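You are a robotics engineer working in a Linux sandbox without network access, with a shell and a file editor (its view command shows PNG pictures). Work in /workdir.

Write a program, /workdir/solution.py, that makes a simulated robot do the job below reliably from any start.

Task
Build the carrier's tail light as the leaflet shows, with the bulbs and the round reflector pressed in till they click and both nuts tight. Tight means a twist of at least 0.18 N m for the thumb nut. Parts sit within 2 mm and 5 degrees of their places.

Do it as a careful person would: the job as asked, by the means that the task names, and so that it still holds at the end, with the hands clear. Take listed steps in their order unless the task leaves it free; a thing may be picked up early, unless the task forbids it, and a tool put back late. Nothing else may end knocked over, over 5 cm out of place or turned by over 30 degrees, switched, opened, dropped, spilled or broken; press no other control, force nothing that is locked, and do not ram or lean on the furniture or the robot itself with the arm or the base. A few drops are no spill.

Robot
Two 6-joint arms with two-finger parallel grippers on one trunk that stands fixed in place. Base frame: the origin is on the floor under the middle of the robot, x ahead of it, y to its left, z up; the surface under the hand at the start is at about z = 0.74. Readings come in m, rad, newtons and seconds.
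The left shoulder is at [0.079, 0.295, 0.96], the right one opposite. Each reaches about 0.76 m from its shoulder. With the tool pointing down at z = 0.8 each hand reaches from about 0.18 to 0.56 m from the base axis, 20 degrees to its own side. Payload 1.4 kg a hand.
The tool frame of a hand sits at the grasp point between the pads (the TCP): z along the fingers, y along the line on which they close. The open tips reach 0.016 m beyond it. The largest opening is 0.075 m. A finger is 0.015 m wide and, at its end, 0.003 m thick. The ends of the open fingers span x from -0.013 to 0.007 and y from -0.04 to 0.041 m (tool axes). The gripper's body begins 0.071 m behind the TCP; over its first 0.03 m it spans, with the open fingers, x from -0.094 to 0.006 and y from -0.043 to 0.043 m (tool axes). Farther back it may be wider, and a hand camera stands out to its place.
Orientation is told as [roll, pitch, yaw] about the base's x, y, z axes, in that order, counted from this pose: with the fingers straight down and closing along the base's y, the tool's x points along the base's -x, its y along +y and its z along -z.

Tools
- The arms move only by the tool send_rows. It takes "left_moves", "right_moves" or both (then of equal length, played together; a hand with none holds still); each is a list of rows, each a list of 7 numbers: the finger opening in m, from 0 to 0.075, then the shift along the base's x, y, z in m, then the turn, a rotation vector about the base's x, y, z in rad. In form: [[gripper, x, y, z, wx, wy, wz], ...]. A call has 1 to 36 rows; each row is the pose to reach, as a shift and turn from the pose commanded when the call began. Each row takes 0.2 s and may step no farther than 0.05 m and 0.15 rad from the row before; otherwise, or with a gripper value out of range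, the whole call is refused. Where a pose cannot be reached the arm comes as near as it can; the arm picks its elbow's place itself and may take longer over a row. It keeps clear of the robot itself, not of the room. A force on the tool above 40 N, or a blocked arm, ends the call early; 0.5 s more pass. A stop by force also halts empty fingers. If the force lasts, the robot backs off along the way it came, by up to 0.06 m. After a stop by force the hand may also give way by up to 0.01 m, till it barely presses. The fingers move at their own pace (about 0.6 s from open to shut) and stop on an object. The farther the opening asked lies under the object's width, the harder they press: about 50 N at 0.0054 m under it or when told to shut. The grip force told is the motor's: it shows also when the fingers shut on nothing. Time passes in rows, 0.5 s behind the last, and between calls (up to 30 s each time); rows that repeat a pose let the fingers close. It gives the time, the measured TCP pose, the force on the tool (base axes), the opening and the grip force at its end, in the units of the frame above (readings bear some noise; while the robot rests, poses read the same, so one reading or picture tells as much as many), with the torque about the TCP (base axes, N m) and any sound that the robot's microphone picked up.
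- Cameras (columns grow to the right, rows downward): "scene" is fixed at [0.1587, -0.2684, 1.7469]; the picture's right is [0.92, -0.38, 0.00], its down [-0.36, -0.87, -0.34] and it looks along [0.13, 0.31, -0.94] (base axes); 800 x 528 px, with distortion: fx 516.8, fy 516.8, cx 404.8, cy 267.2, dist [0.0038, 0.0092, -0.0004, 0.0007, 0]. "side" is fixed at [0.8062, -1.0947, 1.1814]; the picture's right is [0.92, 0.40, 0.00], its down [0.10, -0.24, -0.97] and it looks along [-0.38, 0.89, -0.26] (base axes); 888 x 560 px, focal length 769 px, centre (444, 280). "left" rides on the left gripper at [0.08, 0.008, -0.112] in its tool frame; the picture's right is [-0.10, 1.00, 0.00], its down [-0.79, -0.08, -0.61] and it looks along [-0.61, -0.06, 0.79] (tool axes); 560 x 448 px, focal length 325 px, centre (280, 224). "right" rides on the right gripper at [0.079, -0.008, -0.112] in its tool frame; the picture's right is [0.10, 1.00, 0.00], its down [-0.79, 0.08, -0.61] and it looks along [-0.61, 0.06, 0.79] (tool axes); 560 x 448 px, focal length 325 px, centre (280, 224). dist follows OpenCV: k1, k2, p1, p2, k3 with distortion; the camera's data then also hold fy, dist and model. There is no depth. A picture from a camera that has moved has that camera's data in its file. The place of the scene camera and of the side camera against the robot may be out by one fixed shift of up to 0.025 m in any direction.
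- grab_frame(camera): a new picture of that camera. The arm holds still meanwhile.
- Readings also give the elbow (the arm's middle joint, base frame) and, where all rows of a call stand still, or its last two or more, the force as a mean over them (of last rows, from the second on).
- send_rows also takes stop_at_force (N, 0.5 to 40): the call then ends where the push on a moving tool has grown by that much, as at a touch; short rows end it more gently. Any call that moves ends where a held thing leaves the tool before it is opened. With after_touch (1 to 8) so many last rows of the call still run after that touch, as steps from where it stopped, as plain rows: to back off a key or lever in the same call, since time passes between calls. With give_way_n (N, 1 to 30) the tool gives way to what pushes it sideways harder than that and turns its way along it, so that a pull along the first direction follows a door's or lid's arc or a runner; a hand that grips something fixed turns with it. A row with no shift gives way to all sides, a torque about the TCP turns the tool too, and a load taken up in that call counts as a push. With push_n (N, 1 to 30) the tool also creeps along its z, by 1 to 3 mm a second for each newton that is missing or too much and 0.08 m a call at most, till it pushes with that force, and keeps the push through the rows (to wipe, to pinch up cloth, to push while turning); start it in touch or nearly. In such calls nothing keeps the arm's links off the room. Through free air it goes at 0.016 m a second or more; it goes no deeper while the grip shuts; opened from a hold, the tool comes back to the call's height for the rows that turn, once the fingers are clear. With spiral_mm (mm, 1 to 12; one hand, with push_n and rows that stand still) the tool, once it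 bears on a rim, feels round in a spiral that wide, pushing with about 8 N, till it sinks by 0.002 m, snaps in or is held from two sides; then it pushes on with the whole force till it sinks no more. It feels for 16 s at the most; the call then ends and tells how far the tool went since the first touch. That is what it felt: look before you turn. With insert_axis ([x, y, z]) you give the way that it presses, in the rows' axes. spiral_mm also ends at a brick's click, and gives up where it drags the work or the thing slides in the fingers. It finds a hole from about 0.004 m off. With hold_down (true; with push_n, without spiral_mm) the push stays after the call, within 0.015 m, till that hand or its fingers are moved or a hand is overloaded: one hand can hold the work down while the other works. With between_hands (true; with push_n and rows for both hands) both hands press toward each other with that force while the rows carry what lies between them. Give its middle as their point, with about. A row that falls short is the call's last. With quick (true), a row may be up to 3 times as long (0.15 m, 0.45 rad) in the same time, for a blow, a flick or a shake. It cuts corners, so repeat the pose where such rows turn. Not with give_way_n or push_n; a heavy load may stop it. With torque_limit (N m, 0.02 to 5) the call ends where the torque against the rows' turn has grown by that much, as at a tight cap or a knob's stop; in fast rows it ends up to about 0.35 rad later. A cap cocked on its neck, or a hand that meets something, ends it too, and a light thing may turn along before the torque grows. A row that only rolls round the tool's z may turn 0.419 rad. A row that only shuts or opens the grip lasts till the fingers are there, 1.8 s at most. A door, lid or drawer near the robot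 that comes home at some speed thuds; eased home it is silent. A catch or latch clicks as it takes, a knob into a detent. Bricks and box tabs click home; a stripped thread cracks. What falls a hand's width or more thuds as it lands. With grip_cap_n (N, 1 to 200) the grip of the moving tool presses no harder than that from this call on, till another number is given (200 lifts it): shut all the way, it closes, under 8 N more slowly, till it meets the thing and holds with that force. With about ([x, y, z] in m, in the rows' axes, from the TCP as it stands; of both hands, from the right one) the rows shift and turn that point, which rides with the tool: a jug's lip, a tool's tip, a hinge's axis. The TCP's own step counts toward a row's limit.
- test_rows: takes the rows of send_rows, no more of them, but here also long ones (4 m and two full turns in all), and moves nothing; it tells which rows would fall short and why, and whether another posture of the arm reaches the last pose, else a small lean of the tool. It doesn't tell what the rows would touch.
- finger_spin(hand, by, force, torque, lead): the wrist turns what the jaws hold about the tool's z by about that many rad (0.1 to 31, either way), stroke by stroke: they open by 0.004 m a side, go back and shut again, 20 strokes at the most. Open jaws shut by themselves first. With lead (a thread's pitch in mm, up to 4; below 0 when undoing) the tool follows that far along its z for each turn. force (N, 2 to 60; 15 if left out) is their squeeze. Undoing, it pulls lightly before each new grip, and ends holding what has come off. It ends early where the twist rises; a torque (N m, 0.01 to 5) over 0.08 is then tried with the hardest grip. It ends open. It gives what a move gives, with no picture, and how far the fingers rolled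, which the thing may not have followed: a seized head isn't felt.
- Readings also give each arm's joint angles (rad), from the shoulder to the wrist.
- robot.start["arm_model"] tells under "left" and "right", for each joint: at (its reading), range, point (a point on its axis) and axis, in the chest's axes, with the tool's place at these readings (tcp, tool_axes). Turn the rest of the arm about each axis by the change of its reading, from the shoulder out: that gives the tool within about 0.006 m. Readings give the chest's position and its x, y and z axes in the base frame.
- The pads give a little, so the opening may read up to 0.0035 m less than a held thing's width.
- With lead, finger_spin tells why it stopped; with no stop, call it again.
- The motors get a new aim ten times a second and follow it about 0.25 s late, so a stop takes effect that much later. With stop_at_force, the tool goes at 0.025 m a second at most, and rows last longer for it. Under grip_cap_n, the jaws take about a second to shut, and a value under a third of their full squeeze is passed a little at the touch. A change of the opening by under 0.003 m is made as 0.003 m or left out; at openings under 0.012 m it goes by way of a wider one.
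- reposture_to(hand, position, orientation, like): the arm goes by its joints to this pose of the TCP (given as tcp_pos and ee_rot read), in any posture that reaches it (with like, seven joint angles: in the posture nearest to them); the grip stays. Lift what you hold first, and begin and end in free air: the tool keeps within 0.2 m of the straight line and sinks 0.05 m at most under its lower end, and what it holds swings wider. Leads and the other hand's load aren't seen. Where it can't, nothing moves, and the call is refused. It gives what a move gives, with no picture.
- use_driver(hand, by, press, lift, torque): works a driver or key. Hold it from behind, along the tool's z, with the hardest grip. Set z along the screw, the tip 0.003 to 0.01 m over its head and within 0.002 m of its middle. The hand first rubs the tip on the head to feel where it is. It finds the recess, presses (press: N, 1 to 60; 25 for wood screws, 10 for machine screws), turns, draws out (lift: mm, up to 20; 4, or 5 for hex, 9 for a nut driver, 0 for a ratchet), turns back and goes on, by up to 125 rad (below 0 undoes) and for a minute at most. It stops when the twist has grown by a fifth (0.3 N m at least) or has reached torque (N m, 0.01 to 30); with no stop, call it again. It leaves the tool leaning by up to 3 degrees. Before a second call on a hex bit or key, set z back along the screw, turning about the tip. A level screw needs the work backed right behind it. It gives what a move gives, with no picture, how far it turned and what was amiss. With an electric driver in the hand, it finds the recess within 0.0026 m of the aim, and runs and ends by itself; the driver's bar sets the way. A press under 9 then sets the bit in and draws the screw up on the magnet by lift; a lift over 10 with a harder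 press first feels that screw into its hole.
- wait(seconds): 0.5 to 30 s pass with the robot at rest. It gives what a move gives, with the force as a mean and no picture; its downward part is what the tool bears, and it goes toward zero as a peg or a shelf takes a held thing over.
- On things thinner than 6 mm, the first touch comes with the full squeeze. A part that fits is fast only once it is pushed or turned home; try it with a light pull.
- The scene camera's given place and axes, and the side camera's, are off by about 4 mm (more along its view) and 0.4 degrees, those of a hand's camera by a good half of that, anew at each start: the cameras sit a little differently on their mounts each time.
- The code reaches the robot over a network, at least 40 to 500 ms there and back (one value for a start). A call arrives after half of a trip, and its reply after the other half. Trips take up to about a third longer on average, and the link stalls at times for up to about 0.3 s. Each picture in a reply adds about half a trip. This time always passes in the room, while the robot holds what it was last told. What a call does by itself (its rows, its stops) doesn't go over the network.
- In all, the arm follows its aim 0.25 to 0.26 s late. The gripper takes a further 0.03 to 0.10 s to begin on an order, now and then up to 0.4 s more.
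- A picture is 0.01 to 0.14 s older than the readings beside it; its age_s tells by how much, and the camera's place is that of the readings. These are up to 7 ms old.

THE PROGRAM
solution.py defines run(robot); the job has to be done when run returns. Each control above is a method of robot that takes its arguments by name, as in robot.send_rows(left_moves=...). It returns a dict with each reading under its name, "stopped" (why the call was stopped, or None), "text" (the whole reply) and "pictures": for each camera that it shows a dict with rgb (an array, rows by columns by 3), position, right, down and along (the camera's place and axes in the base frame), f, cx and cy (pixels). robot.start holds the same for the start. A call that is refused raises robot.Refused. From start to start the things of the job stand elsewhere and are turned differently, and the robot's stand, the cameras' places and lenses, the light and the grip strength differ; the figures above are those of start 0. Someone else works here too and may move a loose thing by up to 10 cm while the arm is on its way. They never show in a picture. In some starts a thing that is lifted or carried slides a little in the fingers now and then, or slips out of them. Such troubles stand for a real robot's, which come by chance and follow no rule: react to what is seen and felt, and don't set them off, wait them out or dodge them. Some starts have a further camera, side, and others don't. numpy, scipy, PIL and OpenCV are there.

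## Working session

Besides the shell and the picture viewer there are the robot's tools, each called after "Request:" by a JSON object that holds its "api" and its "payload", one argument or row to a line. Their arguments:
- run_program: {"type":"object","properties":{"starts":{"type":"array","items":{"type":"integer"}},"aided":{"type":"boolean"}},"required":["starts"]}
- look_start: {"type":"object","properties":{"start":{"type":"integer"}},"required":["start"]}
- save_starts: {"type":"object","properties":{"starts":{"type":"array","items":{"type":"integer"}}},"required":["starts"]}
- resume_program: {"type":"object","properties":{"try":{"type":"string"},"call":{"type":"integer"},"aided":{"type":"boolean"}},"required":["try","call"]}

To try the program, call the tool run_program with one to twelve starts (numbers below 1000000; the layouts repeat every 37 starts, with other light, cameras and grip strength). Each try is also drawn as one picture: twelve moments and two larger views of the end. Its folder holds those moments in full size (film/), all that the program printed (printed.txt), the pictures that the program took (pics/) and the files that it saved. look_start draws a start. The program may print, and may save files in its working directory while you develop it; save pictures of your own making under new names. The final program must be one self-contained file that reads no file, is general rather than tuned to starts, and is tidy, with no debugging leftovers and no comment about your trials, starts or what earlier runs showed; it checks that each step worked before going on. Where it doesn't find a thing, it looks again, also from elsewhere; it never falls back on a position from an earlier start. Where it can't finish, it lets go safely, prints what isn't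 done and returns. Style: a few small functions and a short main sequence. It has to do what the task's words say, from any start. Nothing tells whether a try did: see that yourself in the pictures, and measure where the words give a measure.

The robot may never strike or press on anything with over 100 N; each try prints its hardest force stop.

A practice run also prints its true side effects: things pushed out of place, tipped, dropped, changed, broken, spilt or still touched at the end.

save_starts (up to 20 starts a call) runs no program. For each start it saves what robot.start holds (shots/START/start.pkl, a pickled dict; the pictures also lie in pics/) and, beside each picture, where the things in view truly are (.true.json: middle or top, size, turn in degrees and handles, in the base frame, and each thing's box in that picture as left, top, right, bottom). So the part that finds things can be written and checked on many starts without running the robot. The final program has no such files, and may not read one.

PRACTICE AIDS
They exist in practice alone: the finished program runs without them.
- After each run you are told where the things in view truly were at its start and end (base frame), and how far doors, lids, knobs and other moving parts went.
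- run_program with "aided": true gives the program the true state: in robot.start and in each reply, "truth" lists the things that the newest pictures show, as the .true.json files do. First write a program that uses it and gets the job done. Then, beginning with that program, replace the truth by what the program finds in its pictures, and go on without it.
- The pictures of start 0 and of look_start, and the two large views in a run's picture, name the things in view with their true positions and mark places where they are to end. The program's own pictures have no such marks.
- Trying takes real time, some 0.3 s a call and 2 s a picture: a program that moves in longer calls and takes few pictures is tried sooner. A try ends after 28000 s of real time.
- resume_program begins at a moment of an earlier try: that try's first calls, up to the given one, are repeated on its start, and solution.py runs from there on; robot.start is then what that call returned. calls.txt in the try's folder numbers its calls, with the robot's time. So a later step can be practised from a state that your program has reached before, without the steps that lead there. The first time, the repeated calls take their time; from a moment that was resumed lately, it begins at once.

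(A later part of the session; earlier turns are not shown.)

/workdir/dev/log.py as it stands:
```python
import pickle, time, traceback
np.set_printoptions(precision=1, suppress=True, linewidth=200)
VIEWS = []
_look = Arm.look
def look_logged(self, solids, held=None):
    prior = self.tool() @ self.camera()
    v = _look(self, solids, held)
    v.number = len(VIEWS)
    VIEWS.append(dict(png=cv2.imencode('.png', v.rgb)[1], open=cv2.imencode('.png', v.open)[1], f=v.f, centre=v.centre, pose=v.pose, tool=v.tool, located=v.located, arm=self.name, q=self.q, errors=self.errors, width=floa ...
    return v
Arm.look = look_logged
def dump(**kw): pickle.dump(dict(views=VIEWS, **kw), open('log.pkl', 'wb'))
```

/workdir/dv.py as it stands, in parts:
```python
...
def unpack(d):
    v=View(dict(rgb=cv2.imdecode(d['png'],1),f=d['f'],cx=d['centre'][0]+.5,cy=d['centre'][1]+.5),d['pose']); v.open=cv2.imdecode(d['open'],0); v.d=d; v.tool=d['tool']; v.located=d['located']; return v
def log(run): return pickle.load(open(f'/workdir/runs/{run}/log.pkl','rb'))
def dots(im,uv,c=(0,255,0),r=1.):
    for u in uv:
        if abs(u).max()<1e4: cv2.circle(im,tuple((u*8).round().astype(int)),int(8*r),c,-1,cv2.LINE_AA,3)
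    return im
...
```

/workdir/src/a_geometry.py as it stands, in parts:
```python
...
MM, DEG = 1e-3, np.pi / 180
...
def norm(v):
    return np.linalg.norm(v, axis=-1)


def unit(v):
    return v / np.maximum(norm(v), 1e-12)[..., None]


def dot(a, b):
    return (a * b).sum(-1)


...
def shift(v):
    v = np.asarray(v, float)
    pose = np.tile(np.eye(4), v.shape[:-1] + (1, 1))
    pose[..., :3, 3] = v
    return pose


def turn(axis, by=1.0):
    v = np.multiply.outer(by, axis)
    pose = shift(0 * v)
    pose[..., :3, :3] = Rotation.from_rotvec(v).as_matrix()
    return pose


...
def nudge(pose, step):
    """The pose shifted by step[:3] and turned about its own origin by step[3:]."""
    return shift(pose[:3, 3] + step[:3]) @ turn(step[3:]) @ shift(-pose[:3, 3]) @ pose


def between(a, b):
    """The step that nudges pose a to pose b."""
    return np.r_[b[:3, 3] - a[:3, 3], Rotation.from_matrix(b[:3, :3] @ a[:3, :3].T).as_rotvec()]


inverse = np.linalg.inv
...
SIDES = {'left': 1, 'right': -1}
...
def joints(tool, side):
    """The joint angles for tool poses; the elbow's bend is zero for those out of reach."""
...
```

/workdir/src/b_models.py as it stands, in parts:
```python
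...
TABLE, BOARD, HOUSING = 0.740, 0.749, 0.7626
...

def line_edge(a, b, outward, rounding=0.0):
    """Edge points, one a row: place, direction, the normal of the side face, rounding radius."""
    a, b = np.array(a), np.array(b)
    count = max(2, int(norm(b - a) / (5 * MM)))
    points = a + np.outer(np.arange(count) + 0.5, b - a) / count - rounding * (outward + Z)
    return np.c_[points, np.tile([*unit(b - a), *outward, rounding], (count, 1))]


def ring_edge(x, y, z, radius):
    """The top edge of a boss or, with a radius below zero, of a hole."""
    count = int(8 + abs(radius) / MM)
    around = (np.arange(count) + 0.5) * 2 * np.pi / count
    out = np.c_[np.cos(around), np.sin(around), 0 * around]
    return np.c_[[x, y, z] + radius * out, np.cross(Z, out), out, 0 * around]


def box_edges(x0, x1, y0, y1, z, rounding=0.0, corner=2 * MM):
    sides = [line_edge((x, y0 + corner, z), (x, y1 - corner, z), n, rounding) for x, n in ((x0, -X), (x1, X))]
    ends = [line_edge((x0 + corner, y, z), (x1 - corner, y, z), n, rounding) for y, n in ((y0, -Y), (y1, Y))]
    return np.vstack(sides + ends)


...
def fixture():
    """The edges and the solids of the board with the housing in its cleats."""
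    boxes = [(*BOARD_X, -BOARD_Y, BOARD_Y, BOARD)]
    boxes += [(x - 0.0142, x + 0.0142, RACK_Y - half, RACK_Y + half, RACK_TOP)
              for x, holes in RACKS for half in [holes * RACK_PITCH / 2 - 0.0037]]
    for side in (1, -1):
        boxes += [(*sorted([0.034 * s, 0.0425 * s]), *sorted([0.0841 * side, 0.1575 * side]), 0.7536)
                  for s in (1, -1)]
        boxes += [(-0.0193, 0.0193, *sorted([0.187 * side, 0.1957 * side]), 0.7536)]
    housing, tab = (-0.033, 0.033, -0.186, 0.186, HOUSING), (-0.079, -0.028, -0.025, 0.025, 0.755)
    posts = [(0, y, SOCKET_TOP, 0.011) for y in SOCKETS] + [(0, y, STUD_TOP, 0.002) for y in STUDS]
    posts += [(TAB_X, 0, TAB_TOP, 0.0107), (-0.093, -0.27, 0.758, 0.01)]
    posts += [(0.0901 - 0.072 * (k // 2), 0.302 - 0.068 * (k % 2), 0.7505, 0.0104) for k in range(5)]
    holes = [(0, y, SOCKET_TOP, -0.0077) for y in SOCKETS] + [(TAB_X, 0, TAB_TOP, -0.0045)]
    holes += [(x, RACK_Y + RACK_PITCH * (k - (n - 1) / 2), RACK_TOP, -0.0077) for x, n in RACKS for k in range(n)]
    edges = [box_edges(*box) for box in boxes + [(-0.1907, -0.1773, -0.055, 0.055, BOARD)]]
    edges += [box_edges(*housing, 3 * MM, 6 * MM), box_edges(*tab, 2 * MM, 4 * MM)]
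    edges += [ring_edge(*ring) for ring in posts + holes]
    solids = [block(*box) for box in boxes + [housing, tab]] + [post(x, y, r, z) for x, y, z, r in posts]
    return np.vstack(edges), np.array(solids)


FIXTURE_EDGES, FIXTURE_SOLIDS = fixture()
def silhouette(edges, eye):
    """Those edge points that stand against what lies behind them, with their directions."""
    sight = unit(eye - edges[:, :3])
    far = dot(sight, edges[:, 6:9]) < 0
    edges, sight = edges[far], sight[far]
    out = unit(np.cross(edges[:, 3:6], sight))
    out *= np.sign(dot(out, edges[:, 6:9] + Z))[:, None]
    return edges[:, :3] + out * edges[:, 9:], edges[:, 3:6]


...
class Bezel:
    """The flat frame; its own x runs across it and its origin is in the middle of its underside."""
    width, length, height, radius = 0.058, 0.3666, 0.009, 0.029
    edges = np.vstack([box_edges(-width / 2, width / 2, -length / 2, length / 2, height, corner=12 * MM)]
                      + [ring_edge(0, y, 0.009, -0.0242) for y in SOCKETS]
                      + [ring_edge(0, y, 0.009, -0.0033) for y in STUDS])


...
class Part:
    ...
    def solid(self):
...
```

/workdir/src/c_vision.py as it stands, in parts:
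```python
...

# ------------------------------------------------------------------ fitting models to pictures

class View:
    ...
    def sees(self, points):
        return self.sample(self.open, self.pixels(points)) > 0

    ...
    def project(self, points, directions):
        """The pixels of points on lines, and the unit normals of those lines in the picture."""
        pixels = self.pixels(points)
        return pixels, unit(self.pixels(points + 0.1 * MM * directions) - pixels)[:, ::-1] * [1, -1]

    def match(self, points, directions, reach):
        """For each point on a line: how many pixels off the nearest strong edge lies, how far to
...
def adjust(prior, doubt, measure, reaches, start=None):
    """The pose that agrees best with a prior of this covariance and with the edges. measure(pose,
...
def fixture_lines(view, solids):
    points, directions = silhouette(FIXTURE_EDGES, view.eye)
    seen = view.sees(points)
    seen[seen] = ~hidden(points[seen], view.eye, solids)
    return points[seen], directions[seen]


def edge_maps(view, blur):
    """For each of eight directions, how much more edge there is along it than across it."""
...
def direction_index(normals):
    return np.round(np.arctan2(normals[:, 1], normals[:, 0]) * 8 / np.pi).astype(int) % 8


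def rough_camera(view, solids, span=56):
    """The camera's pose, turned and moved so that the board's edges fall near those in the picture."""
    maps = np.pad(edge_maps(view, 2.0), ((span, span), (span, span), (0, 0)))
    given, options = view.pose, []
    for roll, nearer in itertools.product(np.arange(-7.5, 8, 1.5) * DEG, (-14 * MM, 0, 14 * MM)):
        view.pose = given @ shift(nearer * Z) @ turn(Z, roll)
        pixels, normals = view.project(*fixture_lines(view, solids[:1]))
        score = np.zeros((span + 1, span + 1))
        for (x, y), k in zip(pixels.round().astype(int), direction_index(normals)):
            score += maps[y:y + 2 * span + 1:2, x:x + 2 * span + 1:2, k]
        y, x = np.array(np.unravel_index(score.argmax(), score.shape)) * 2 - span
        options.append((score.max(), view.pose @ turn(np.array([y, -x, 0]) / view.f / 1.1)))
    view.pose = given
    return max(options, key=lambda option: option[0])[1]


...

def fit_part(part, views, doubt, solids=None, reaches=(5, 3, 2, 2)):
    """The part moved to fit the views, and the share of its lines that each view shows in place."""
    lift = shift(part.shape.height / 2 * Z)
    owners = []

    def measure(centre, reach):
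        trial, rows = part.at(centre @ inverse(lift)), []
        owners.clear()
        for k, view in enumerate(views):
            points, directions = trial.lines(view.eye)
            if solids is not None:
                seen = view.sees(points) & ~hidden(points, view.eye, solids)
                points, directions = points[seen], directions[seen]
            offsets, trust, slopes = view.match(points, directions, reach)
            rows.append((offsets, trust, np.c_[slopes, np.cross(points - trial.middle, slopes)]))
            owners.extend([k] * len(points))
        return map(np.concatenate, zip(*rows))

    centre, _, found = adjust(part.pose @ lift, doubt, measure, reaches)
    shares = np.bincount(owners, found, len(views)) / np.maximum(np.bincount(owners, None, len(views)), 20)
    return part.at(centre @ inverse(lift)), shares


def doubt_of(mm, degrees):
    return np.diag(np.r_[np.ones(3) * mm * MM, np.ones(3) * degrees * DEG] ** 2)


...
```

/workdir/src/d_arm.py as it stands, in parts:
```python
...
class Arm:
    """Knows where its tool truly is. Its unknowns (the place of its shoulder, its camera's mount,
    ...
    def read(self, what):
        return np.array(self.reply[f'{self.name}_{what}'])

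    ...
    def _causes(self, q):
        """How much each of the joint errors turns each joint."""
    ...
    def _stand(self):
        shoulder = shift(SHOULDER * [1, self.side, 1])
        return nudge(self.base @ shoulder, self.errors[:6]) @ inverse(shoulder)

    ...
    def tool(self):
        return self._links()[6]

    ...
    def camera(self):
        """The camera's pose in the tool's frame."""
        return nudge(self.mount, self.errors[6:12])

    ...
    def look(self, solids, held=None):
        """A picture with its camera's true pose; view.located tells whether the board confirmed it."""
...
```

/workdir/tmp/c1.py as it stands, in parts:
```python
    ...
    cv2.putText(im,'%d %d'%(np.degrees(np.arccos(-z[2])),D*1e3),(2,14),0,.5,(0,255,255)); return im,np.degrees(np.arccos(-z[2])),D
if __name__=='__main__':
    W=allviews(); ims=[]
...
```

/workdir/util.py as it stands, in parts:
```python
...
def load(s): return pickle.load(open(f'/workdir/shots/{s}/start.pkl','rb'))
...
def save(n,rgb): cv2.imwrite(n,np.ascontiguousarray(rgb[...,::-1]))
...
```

View /workdir/tmp/a.png

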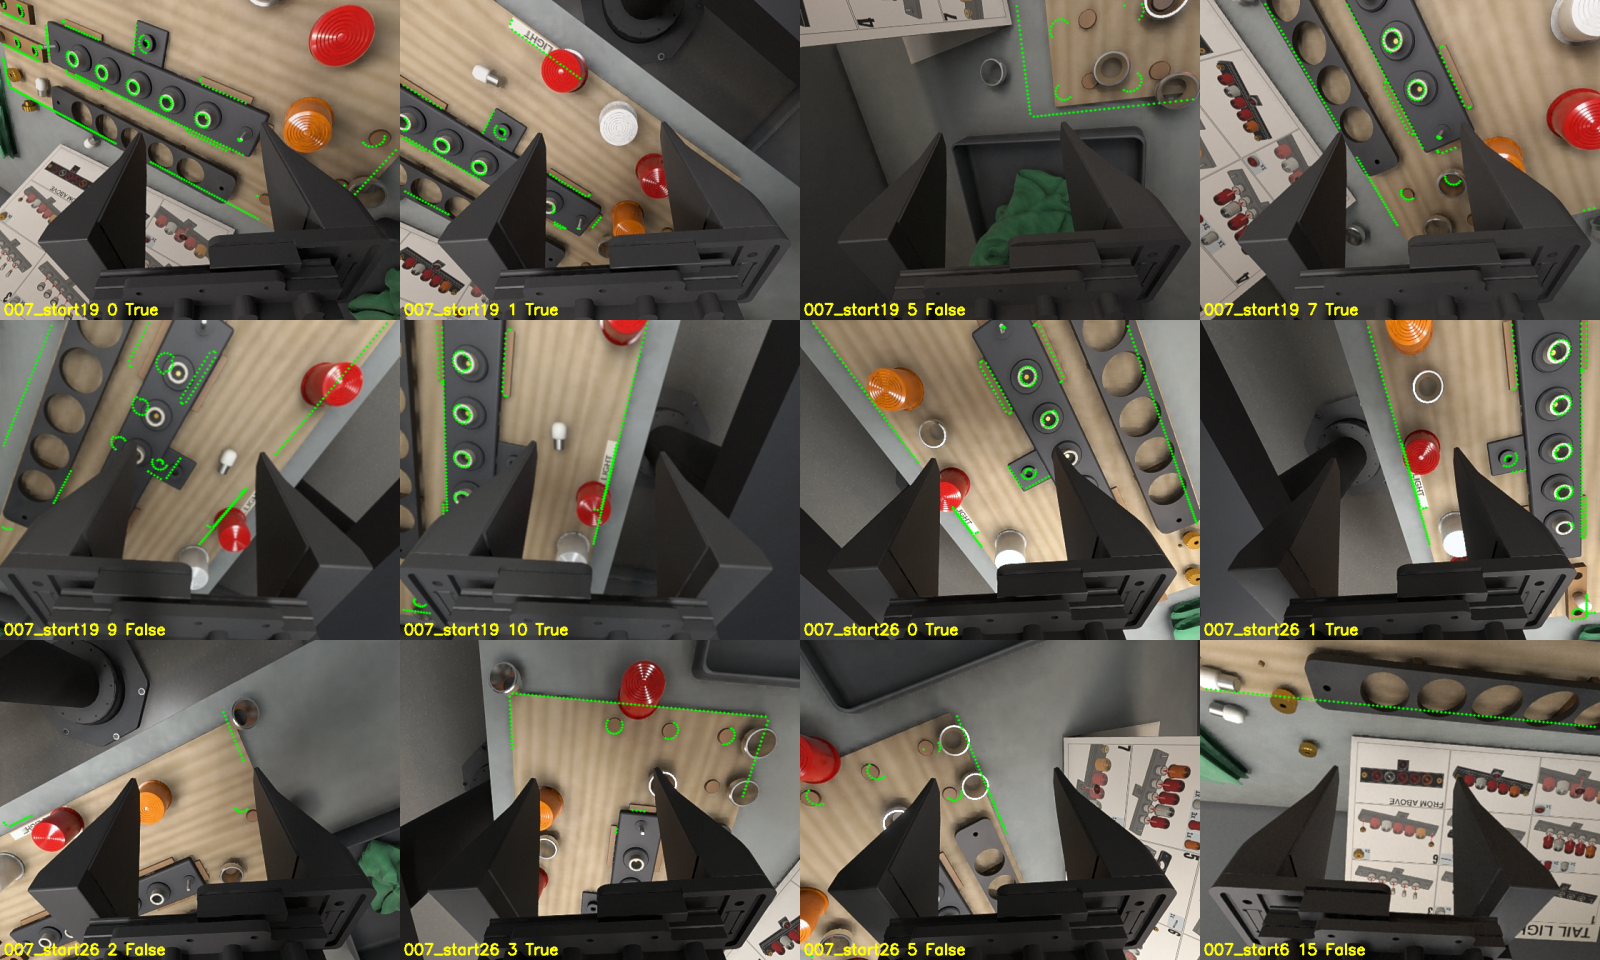

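```bash
cd /workdir && ./py - <<'E'
s=open('src/b_models.py').read()
s=s.replace('''def line_edge(a, b, outward, rounding=0.0):
    """Edge points, one a row: place, direction, the normal of the side face, rounding radius."""''','''def line_edge(a, b, outward, rounding, face):
    """Edge points, one a row: place, direction, the side face's normal, the rounding radius and,
    where the side face differs in shade from the top, its height."""''')
s=s.replace("*outward, rounding], (count, 1))]","*outward, rounding, face], (count, 1))]")
s=s.replace("def ring_edge(x, y, z, radius):","def ring_edge(x, y, z, radius, face=0.0):")
s=s.replace("np.cross(Z, out), out, 0 * around]","np.cross(Z, out), out, 0 * around, 0 * around + face]")
s=s.replace('''def box_edges(x0, x1, y0, y1, z, rounding=0.0, corner=2 * MM):
    sides = [line_edge((x, y0 + corner, z), (x, y1 - corner, z), n, rounding) for x, n in ((x0, -X), (x1, X))]
    ends = [line_edge((x0 + corner, y, z), (x1 - corner, y, z), n, rounding) for y, n in ((y0, -Y), (y1, Y))]
    return np.vstack(sides + ends)''','''def box_edges(x0, x1, y0, y1, z, face=0.0, rounding=0.0, corner=2 * MM):
    sides = [((x, y0 + corner, z), (x, y1 - corner, z), normal) for x, normal in ((x0, -X), (x1, X))]
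    sides += [((x0 + corner, y, z), (x1 - corner, y, z), normal) for y, normal in ((y0, -Y), (y1, Y))]
    return np.vstack([line_edge(*side, rounding, face) for side in sides])''')
s=s.replace('''    edges = [box_edges(*box) for box in boxes + [(-0.1907, -0.1773, -0.055, 0.055, BOARD)]]
    edges += [box_edges(*housing, 3 * MM, 6 * MM), box_edges(*tab, 2 * MM, 4 * MM)]
    edges += [ring_edge(*ring) for ring in posts + holes]
''','''    edges = [box_edges(*box, face=box[4] - BOARD or BOARD - TABLE) for box in boxes]
    edges += [box_edges(-0.1907, -0.1773, -0.055, 0.055, BOARD, face=1)]
    edges += [box_edges(*housing, 0, 3 * MM, 6 * MM), box_edges(*tab, 0, 2 * MM, 4 * MM)]
    edges += [ring_edge(x, y, z, r, face=z - BOARD + 4 * MM) for x, y, z, r in posts + holes]
''')
s=s.replace('''    """Those edge points that stand against what lies behind them, with their directions."""
    sight = unit(eye - edges[:, :3])
    far = dot(sight, edges[:, 6:9]) < 0
    edges, sight = edges[far], sight[far]
''','''    """Those edge points that show as one clear line, with their directions."""
    sight = unit(eye - edges[:, :3])
    facing = dot(sight, edges[:, 6:9])
    clear = (facing < 0) | (facing * edges[:, 10] > 0.008 * norm(eye - edges[:, :3]))
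    edges, sight = edges[clear], sight[clear]
''')
s=s.replace("out * edges[:, 9:], edges","out * edges[:, 9:10], edges")
s=s.replace("height, corner=12 * MM)]","height, height, corner=12 * MM)]").replace("0.009, -0.0242)","0.009, -0.0242, 0.009)").replace("0.009, -0.0033)","0.009, -0.0033, 0.009)")
open('src/b_models.py','w').write(s)
s=open('src/c_vision.py').read()
i=s.index('def rough_camera'); j=s.index('def fit_part')
s=s[:i]+'''def rough_cameras(view, doubt, span=48):
    """A few poses of the camera, drawn by its covariance and then panned, that put the board's edges
    near those in the picture."""
    maps = np.pad(edge_maps(view, 2.5), ((span, span), (span, span), (0, 0))).transpose(2, 0, 1).copy()
    given, options = view.pose, []
    points, directions = (rows[::2] for rows in silhouette(FIXTURE_EDGES, view.eye))
    for step in np.random.default_rng(0).multivariate_normal(np.zeros(6), 1.5 * doubt, 200):
        view.pose = nudge(given, step)
        seen = view.sees(points)
        pixels, normals = view.project(points[seen], directions[seen])
        score = np.zeros((span + 1, span + 1), np.int32)
        for (x, y), k in zip(pixels.round().astype(int), direction_index(normals)):
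            score += maps[k, y:y + 2 * span + 1:2, x:x + 2 * span + 1:2]
        y, x = np.array(np.unravel_index(score.argmax(), score.shape)) * 2 - span
        options.append((score.max(), view.pose @ turn(np.array([y, -x, 0]) / view.f / 1.1)))
    view.pose = given
    return [pose for _, pose in sorted(options, key=lambda option: -option[0])[:5]]


def locate_camera(view, doubt, solids):
    """Corrects the view's pose by the board's edges. Gives the covariance, or None if they don't fit."""
    prior = view.pose
    unsure = view.f * np.sqrt(np.trace(doubt[3:, 3:]) + np.trace(doubt[:3, :3]) / 0.25 ** 2)

    def measure(pose, reach):
        view.pose = pose
        points, directions = fixture_lines(view, solids)
        offsets, trust, slopes = view.match(points, directions, reach)
        return offsets, trust, -np.c_[slopes, np.cross(points - view.eye, slopes)]

    for rough in ([True] if unsure > 15 else [False, True]):
        view.pose = prior
        if rough:
            fits = [adjust(prior, 4 * doubt, measure, (9, 7, 5, 4, 3, 2, 2), start)
                    for start in rough_cameras(view, doubt)]
        else:
            fits = [adjust(prior, doubt, measure, (6, 4, 3, 2))]
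        view.pose, spread, found = max(fits, key=lambda fit: fit[2].sum())
        view.found = found
        if found.sum() > (120 if rough else 25) and found.mean() > (0.62 if rough else 0.5):
            return spread
    view.pose = prior
    return None


'''+s[j:]
open('src/c_vision.py','w').write(s)
E
cat > tmp/replay.py <<'E'
from dv import *
class Fake:
    def __init__(s,start): s.start=start
    def grab_frame(s,camera): d=s.d; return {'pictures':{camera:dict(rgb=cv2.imdecode(d['png'],1),f=d['f'],cx=d['centre'][0]+.5,cy=d['centre'][1]+.5)}}
def replay(run,s,show=True):
    L=log(run); R=Fake(load(s)); out=[]
    sol=np.array([*FIXTURE_SOLIDS,Part('bezel',shift([.097,0,.759])).solid()])
    for h in SIDES:
        a=Arm(R,h); a.base=L['base']; txt=[]
        for d in L['views']:
            if d['arm']!=h: continue
            a.way=np.clip((d['q']-a.q)*100,-1,1); a.q=d['q']; R.d=d; pr=a.tool()@a.camera(); v=a.look(sol); v.d=d
            txt.append('%.1f%s%d/%d'%(norm(between(pr,v.pose)[:3])*1e3,' ' if v.located else '!',v.found.mean()*100,len(v.found))); d['pose']=v.pose; d['located']=v.located
        if show: print(s,h[0],' | '.join(txt))
    pickle.dump(L,open(f'runs/{run}/log.pkl','wb'))
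if __name__=='__main__':
    for s in map(int,sys.argv[1:]): replay(f'007_start{s}' if s else '006_start0',s)
    print(time.process_time())
E
./py tmp/replay.py 0 1 6 13 19 20 & ./py tmp/replay.py 26 27 29 33 34 36; wait
```

```text
26 l 17.9 88/327 | 1.8 57/410 | 6.1 51/113 | 2.8 80/206 | 1.6 69/159 | 1.9 69/90 | 3.7 88/154 | 1.5 82/347 | 1.3 79/352
26 r 16.2 85/467 | 0.7 90/231 | 1.6 91/170 | 1.4 79/250 | 0.4 82/185 | 0.4 83/164 | 1.9 54/146 | 1.0 67/209 | 2.4 78/411
27 l 28.9 87/410 | 1.6 88/339 | 1.8 89/191 | 0.3 87/210 | 1.8 81/153 | 1.6 86/81 | 1.1 83/103 | 1.2 80/283 | 0.4 87/380
27 r 30.4 88/391 | 4.2 81/328 | 1.9 80/268 | 2.4 74/266 | 1.9 70/215 | 1.1 75/183 | 1.1 71/149 | 0.5 80/268 | 0.7 86/425
29 l 5.2 76/367 | 2.7 78/397 | 4.3 89/185 | 1.0 93/282 | 0.5 84/147 | 1.0 79/155 | 0.9 91/164 | 0.7 83/314 | 0.8 76/313
29 r 8.8 80/335 | 1.8 82/389 | 3.9 76/224 | 1.5 83/245 | 1.1 85/311 | 0.5 72/130 | 0.4 84/162 | 0.5 82/310 | 0.8 76/291
33 l 7.3 85/368 | 1.3 86/268 | 2.4 86/180 | 1.2 81/170 | 0.7 78/162 | 1.5 82/102 | 2.0 87/183 | 0.9 73/206 | 1.4 85/386
33 r 7.2 91/424 | 1.9 90/251 | 1.1 90/251 | 0.9 74/251 | 0.2 72/217 | 1.0 71/123 | 3.0 91/210 | 1.3 87/338 | 0.3 86/435
34 l 15.2 87/377 | 1.0 94/263 | 3.8 92/182 | 1.2 89/169 | 1.2 95/159 | 1.5 97/98 | 2.4 84/188 | 1.2 78/212 | 0.7 89/388
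34 r 23.9 86/402 | 2.5 93/248 | 2.2 88/264 | 2.2 79/274 | 2.7 69/218 | 1.1 87/122 | 3.0 88/212 | 1.8 83/316 | 0.9 83/423
36 l 6.2 91/405 | 1.6 85/335 | 1.5 81/190 | 0.7 83/170 | 0.9 85/158 | 1.1 85/97 | 1.8 83/116 | 1.1 78/245 | 0.5 92/412
36 r 21.7 91/458 | 0.6 90/266 | 2.0 92/260 | 1.5 86/275 | 0.7 82/218 | 1.2 90/115 | 0.6 84/151 | 0.8 92/299 | 0.7 89/452
6.964348769
0 l 25.0 90/380 | 1.0 83/262 | 1.1 85/155 | 0.6 85/254 | 1.8 87/204 | 0.9 88/171 | 1.6 90/254 | 0.8 89/372 | 0.6 87/290
0 r 28.0 82/405 | 1.2 84/211 | 1.1 85/243 | 0.5 76/338 | 1.0 74/218 | 2.0 78/202 | 0.4 81/115 | 3.2 64/264 | 0.8 84/437
1 l 7.0 87/398 | 1.6 83/241 | 1.6 73/157 | 0.2 86/255 | 0.7 88/205 | 0.9 94/190 | 1.9 88/245 | 0.8 87/376 | 0.7 88/286
1 r 11.3 86/437 | 3.3 85/328 | 1.9 84/242 | 0.6 84/339 | 1.0 86/278 | 0.8 89/220 | 1.5 87/228 | 0.8 91/326 | 1.1 87/293
6 l 29.0 89/273 | 0.8 85/241 | 2.5 88/118 | 0.3 92/157 | 3.3 93/136 | 0.5 97/98 | 3.7 73/222 | 1.3 73/209 | 1.6 78/331
6 r 17.7 89/472 | 1.1 87/252 | 3.6 85/228 | 1.1 77/222 | 1.9 76/201 | 2.4 80/163 | 0.0!21/150 | 1.7 70/218 | 1.7 79/425
13 l 20.5 90/384 | 1.2 92/257 | 4.5 96/184 | 1.6 87/172 | 1.2 86/152 | 1.2 93/105 | 0.7 89/174 | 0.9 87/295 | 1.0 79/320
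13 r 27.3 89/450 | 2.1 89/240 | 1.5 88/244 | 2.4 76/267 | 1.1 72/218 | 0.7 89/119 | 1.9 87/190 | 1.2 88/268 | 1.1 86/444
19 l 18.9 94/520 | 1.5 88/253 | 1.6 86/116 | 1.0 88/168 | 1.5 86/135 | 0.0!68/86 | 1.2 52/176 | 25.6 83/191 | 7.0 87/311
19 r 19.3 75/311 | 2.0 82/332 | 7.3 78/231 | 1.3 81/257 | 2.5 72/220 | 2.0 75/222 | 1.5 81/155 | 0.9 83/308 | 1.0 75/289
20 l 9.8 87/394 | 2.4 76/336 | 2.0 72/176 | 2.6 72/269 | 0.8 75/223 | 1.3 69/137 | 0.6 81/193 | 0.7 84/356 | 0.3 75/273
20 r 18.6 91/399 | 2.1 83/243 | 0.8 86/286 | 0.8 87/310 | 1.6 79/218 | 1.3 85/79 | 1.0 88/149 | 1.5 85/282 | 0.4 88/447
7.715203418
```

```bash
cd /workdir && cat > tmp/p4.py <<'E'
from dv import *
ims=[]
for run,ks in (('007_start19',(4,5,6,7)),('007_start26',(1,2,15)),('007_start6',(15,))):
    L=log(run)
    for k in ks:
        d=L['views'][k]; v=unpack(d); im=dots(v.rgb.copy(),v.pixels(fixture_lines(v,FIXTURE_SOLIDS)[0]),r=1.1); cv2.putText(im,f'{run} {k} {v.located}',(5,440),0,.7,(255,255,0),2); ims.append(im)
L=log('007_start19')
for d in L['views'][:9]: print((d['q']/DEG),between(d['prior'],d['pose'])*1e3)
save('tmp/a.png',sheet(ims,3))
E
./py tmp/p4.py; sed -n 1,30p runs/007_start19/calls.txt | cut -c1-150
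```

```text
[-10.7  52.4  58.2   2.8 -25.4  32.4] [ 10.9  10.2  -9.9 -41.1 -96.1 -16.1]
[-27.3  64.7  73.4  -2.9 -14.9  66.4] [  5.2   4.5  -5.  -23.6  14.9  -3.6]
[  9.8  76.9  89.1  -4.6 -10.4  50.3] [  2.1   5.2  -3.5 -10.6   4.4  -5.3]
[  8.8  60.1  65.7  -7.  -13.3  70.7] [-0.4  2.7 -2.3 -8.4 -1.3 -1.4]
[ 13.2  49.7  54.    3.  -23.5  50.9] [-1.7  3.6 -3.2 -6.1  1.5  0.9]
[  8.2  30.6  20.4  -1.8 -19.6  77.5] [-1.7  1.4 -2.4 -3.5 -1.  -3. ]
[-14.3  33.2  25.8   9.  -11.9  99.6] [-2.6  0.9 -2.7 -3.2  2.2 -6.8]
[-12.5  54.6  61.2  19.  -18.7  78.7] [-11.8   5.  -24.1  14.5  88.9   0.8]
[-19.6  58.9  62.    1.  -14.1 101. ] [ 5.5  3.2  2.9 -5.9 -3.9  2.6]
1 2.2 s send_rows
2 3.7 s send_rows
3 3.8 s grab_frame
4 7.6 s send_rows
5 7.7 s grab_frame
6 9.4 s send_rows
7 9.6 s grab_frame
8 11.5 s send_rows
9 11.7 s grab_frame
10 13.0 s send_rows
11 13.2 s grab_frame
12 14.7 s send_rows
13 14.9 s grab_frame
14 16.2 s send_rows
15 16.4 s grab_frame
16 18.2 s send_rows
17 18.4 s grab_frame
18 19.7 s send_rows
19 19.8 s grab_frame
20 21.5 s send_rows
21 21.6 s grab_frame
22 24.7 s send_rows
23 29.5 s send_rows
24 29.7 s grab_frame
25 31.3 s send_rows
26 31.4 s grab_frame
27 34.5 s send_rows
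28 34.6 s grab_frame
29 37.5 s send_rows
30 37.6 s grab_frame
```

View /workdir/tmp/a.png

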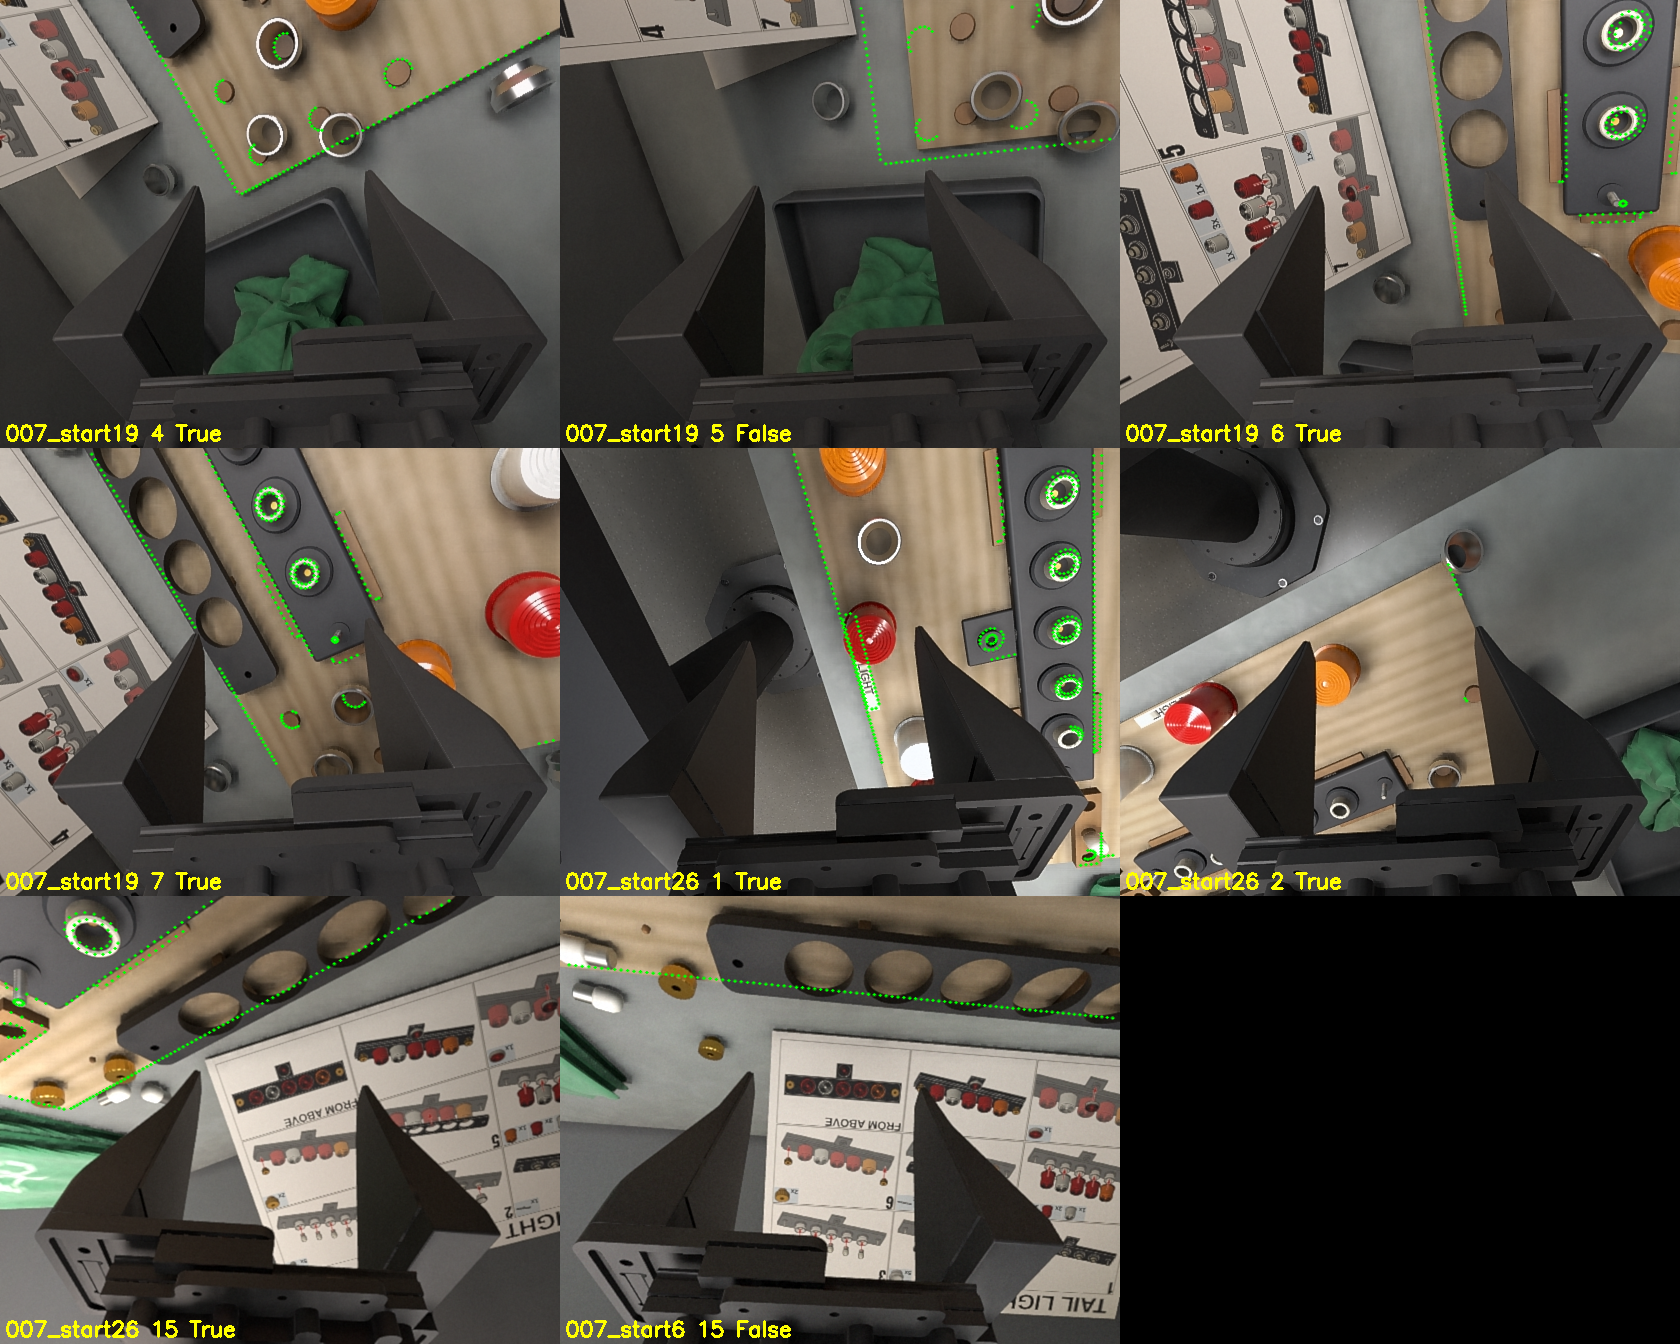

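```bash
cd /workdir && cat > tmp/p5.py <<'E'
from dv import *
sys.path.insert(0,'tmp')
from replay import Fake
for s,h in ((19,'left'),(19,'right'),(26,'left')):
    L=log(f'007_start{s}'); R=Fake(load(s)); a=Arm(R,h); a.base=L['base']
    sol=np.array([*FIXTURE_SOLIDS,Part('bezel',shift([.097,0,.759])).solid()])
    for k,d in enumerate([d for d in L['views'] if d['arm']==h]):
        a.way=np.clip((d['q']-a.q)*100,-1,1); a.q=d['q']; R.d=d
        if k==0: a.look(sol)
        v=unpack(d); v.pose=pr=a.tool()@a.camera()
        def measure(pose, reach):
            v.pose = pose
            points, directions = fixture_lines(v, sol)
            offsets, trust, slopes = v.match(points, directions, reach)
            return offsets, trust, -np.c_[slopes, np.cross(points - v.eye, slopes)]
        D=doubt_of(6,1.5); f=max([adjust(pr,4*D,measure,(9,7,5,4,3,2,2),st) for st in rough_cameras(v,D)],key=lambda f:f[2].sum())
        tq=joints(inverse(a._stand())@f[0]@inverse(a.camera()),a.side)
        print(s,h,k,d['q']/DEG,between(pr,f[0])*1e3,round(f[2].mean(),2),len(f[2]),(tq-d['q'])*1e3,(a._causes(a.q)[[3,4],[7,8]]).round(2)*10)
E
./py tmp/p5.py
```

```text
19 left 0 [-10.7  52.4  58.2   2.8 -25.4  32.4] [-0.4  0.  -0.2 -1.2  0.4  0.8] 0.94 520 [ -1.7  -2.1  11.3  92.4 -16.9 -22.2] [0.6 1.9]
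19 left 1 [-27.3  64.7  73.4  -2.9 -14.9  66.4] [ 0.5 -1.1 -0.7 -4.6  4.7  1. ] 0.88 246 [  0.4  -7.2   5.9  94.4 -25.  -20.9] [2.6 1.1]
19 left 2 [  9.8  76.9  89.1  -4.6 -10.4  50.3] [ 0.6 -0.3 -0.3  3.6  0.2  0.8] 0.85 124 [ -3.2  -2.6   4.1  92.8 -16.  -20.2] [3.8 0.8]
19 left 3 [  8.8  60.1  65.7  -7.  -13.3  70.7] [ 1.1  1.9 -0.9  0.3 -2.2  3.6] 0.9 170 [  6.7  -6.7   3.9  95.  -16.6 -24.2] [2.8 1. ]
19 left 4 [ 13.2  49.7  54.    3.  -23.5  50.9] [-0.2  2.9 -0.2 -0.5  5.6  4.2] 0.87 135 [  5.3  -7.8   3.1  81.8 -15.  -26.2] [0.3 1.7]
19 left 5 [  8.2  30.6  20.4  -1.8 -19.6  77.5] [  5.8   1.1  18.9  23.7 -76.6   1.2] 0.9 88 [   1.6  -68.4 -202.6   16.3   -6.5  -25.3] [-1.9  1.5]
19 left 6 [-14.3  33.2  25.8   9.  -11.9  99.6] [-14.9  10.2   1.  -30.4 -34.9   8.1] 0.7 181 [ 15.1 140.2 288.8 260.8 -40.5 -19.2] [-3.7  0.9]
19 left 7 [-12.5  54.6  61.2  19.  -18.7  78.7] [-12.1   5.  -24.   14.6  90.8   1.7] 0.88 195 [  3.6  -2.  113.5  95.2 -21.5 -25.9] [-2.8  1.4]
19 left 8 [-19.6  58.9  62.    1.  -14.1 101. ] [ 5.7  1.6 -1.5 -2.8 17.1  1.1] 0.86 316 [ 10.2 -31.2 -26.5  66.6 -27.  -30. ] [0.5 1.1]
19 right 0 [ 40.4  52.   52.   -3.2 -14.3  79. ] [ 0.2 -0.2 -0.2  0.1  0.6 -0.4] 0.76 311 [ -2.6  -6.7   7.3 -13.3  -7.3 -57.2] [0.7 1.1]
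19 right 1 [ 49.7  62.2  68.4  -4.4 -11.   50.1] [ 1.  -0.4 -1.6 -6.9  3.  -3.4] 0.82 324 [ -5.3 -11.8   7.4 -11.8 -12.5 -58. ] [2.4 0.8]
19 right 2 [ 2.4 71.7 80.4 -5.9 -4.2 21.1] [10.3 -0.4 -1.2  9.1  5.1 -2.8] 0.79 240 [ -1.7 -46.2 -44.2 -24.3  -2.8 -54.4] [3.3 0.3]
19 right 3 [ 12.   63.5  68.4  -0.8 -13.8  71.1] [ 5.9  0.9 -2.   7.   2.8 -5.3] 0.82 287 [ -3.5 -33.4 -29.9 -23.4   0.  -60.6] [1.3 1. ]
19 right 4 [ 16.5  54.6  59.3   9.2 -24.5  51.5] [ 7.5  0.5 -2.9 11.  -7.9  0.2] 0.74 220 [ -5.7 -34.7 -33.5 -18.2   1.9 -53.9] [-1.   1.8]
19 right 5 [ 11.2  39.2  32.6   9.6 -21.   78.1] [ 8.3  1.2 -3.5 16.8  3.7  0.7] 0.76 229 [   0.9  -70.4 -102.2  -68.9    8.   -60.6] [-3.6  1.5]
19 right 6 [ 24.3  46.1  45.   21.8 -11.4 104.8] [ 4.1  1.7 -4.1 12.1  8.2  2.4] 0.84 170 [ -2.6 -31.3 -24.8 -33.    4.3 -60. ] [-5.1  0.8]
19 right 7 [ 37.1  59.8  66.9  20.7 -21.1  72.6] [ 4.4  1.5 -1.2 -0.4  2.9  0.6] 0.84 334 [ -5.1 -24.8 -16.8 -26.5  -4.9 -53.9] [-3.   1.5]
19 right 8 [ 41.   58.3  59.1  -0.9 -14.   83. ] [ 0.3 -0.6 -0.4 -0.6 -1.5 -3.6] 0.76 300 [ -3.5  -7.1   7.8 -12.2 -11.1 -59.7] [0.4 1.1]
26 left 0 [-32.9  49.9  48.3  -2.7  14.6 -87. ] [ 0.2  0.3 -0.3 -0.6  0.7  0.3] 0.89 327 [  2.8  -6.8   7.5 -33.2   2.5  58.1] [ 0.3 -1.1]
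26 left 1 [-41.5  65.3  72.2  -1.7  10.6 -62.8] [ 2.5  2.2 -0.8  7.1 12.2  0.9] 0.88 408 [ 11.2 -12.4   1.9 -40.7   5.1  49.6] [ 2.  -0.8]
26 left 2 [  1.1  64.1  72.8  -5.7   7.2 -24.7] [ 12.5   0.2   1.3   0.5 -81.    2. ] 0.43 60 [ -1.7 -19.6 -64.8  -6.2   4.   60. ] [ 3.2 -0.5]
26 left 3 [ -6.7  54.1  57.   -2.   15.5 -76.7] [ 3.9 -0.8 -1.7  1.7  8.8  0.2] 0.77 138 [  1.  -28.  -19.9 -46.2   3.9  59.9] [ 1.1 -1.2]
26 left 4 [-12.5  46.2  46.9   8.2  25.1 -56.3] [ 3.2 -2.3 -0.3  5.3  6.6 -2.8] 0.75 144 [ -2.1 -27.4 -22.9 -55.6   6.4  59.6] [-1.7 -1.8]
26 left 5 [  -2.6   40.7   37.4   22.1   11.6 -106.8] [ -0.7  -6.5   7.4 -41.6  18.   44.2] 0.42 97 [ -17.1  -71.1 -164.  -179.9  -11.1  131.1] [-5.6 -0.8]
26 left 6 [ -19.7   33.7   26.4   17.6    9.9 -109.6] [  2.3  -1.4  -4.3 -13.8   9.8  -5.7] 0.88 122 [  1.7 -25.8 -17.4 -53.  -11.   59.8] [-5.5 -0.7]
26 left 7 [-31.   55.1  62.4  23.8  20.6 -78.7] [ 2.9  0.6 -2.6 -1.9 11.7 -6.2] 0.89 252 [  6.2 -15.4   0.1 -43.7  -6.9  49.5] [-3.6 -1.5]
26 left 8 [-34.5  55.3  56.4   1.7  15.  -89.6] [ 1.5  0.1 -1.9  0.1  4.1  0.5] 0.79 310 [  4.1 -12.9   2.9 -35.5   3.2  56.8] [-0.1 -1.1]
```

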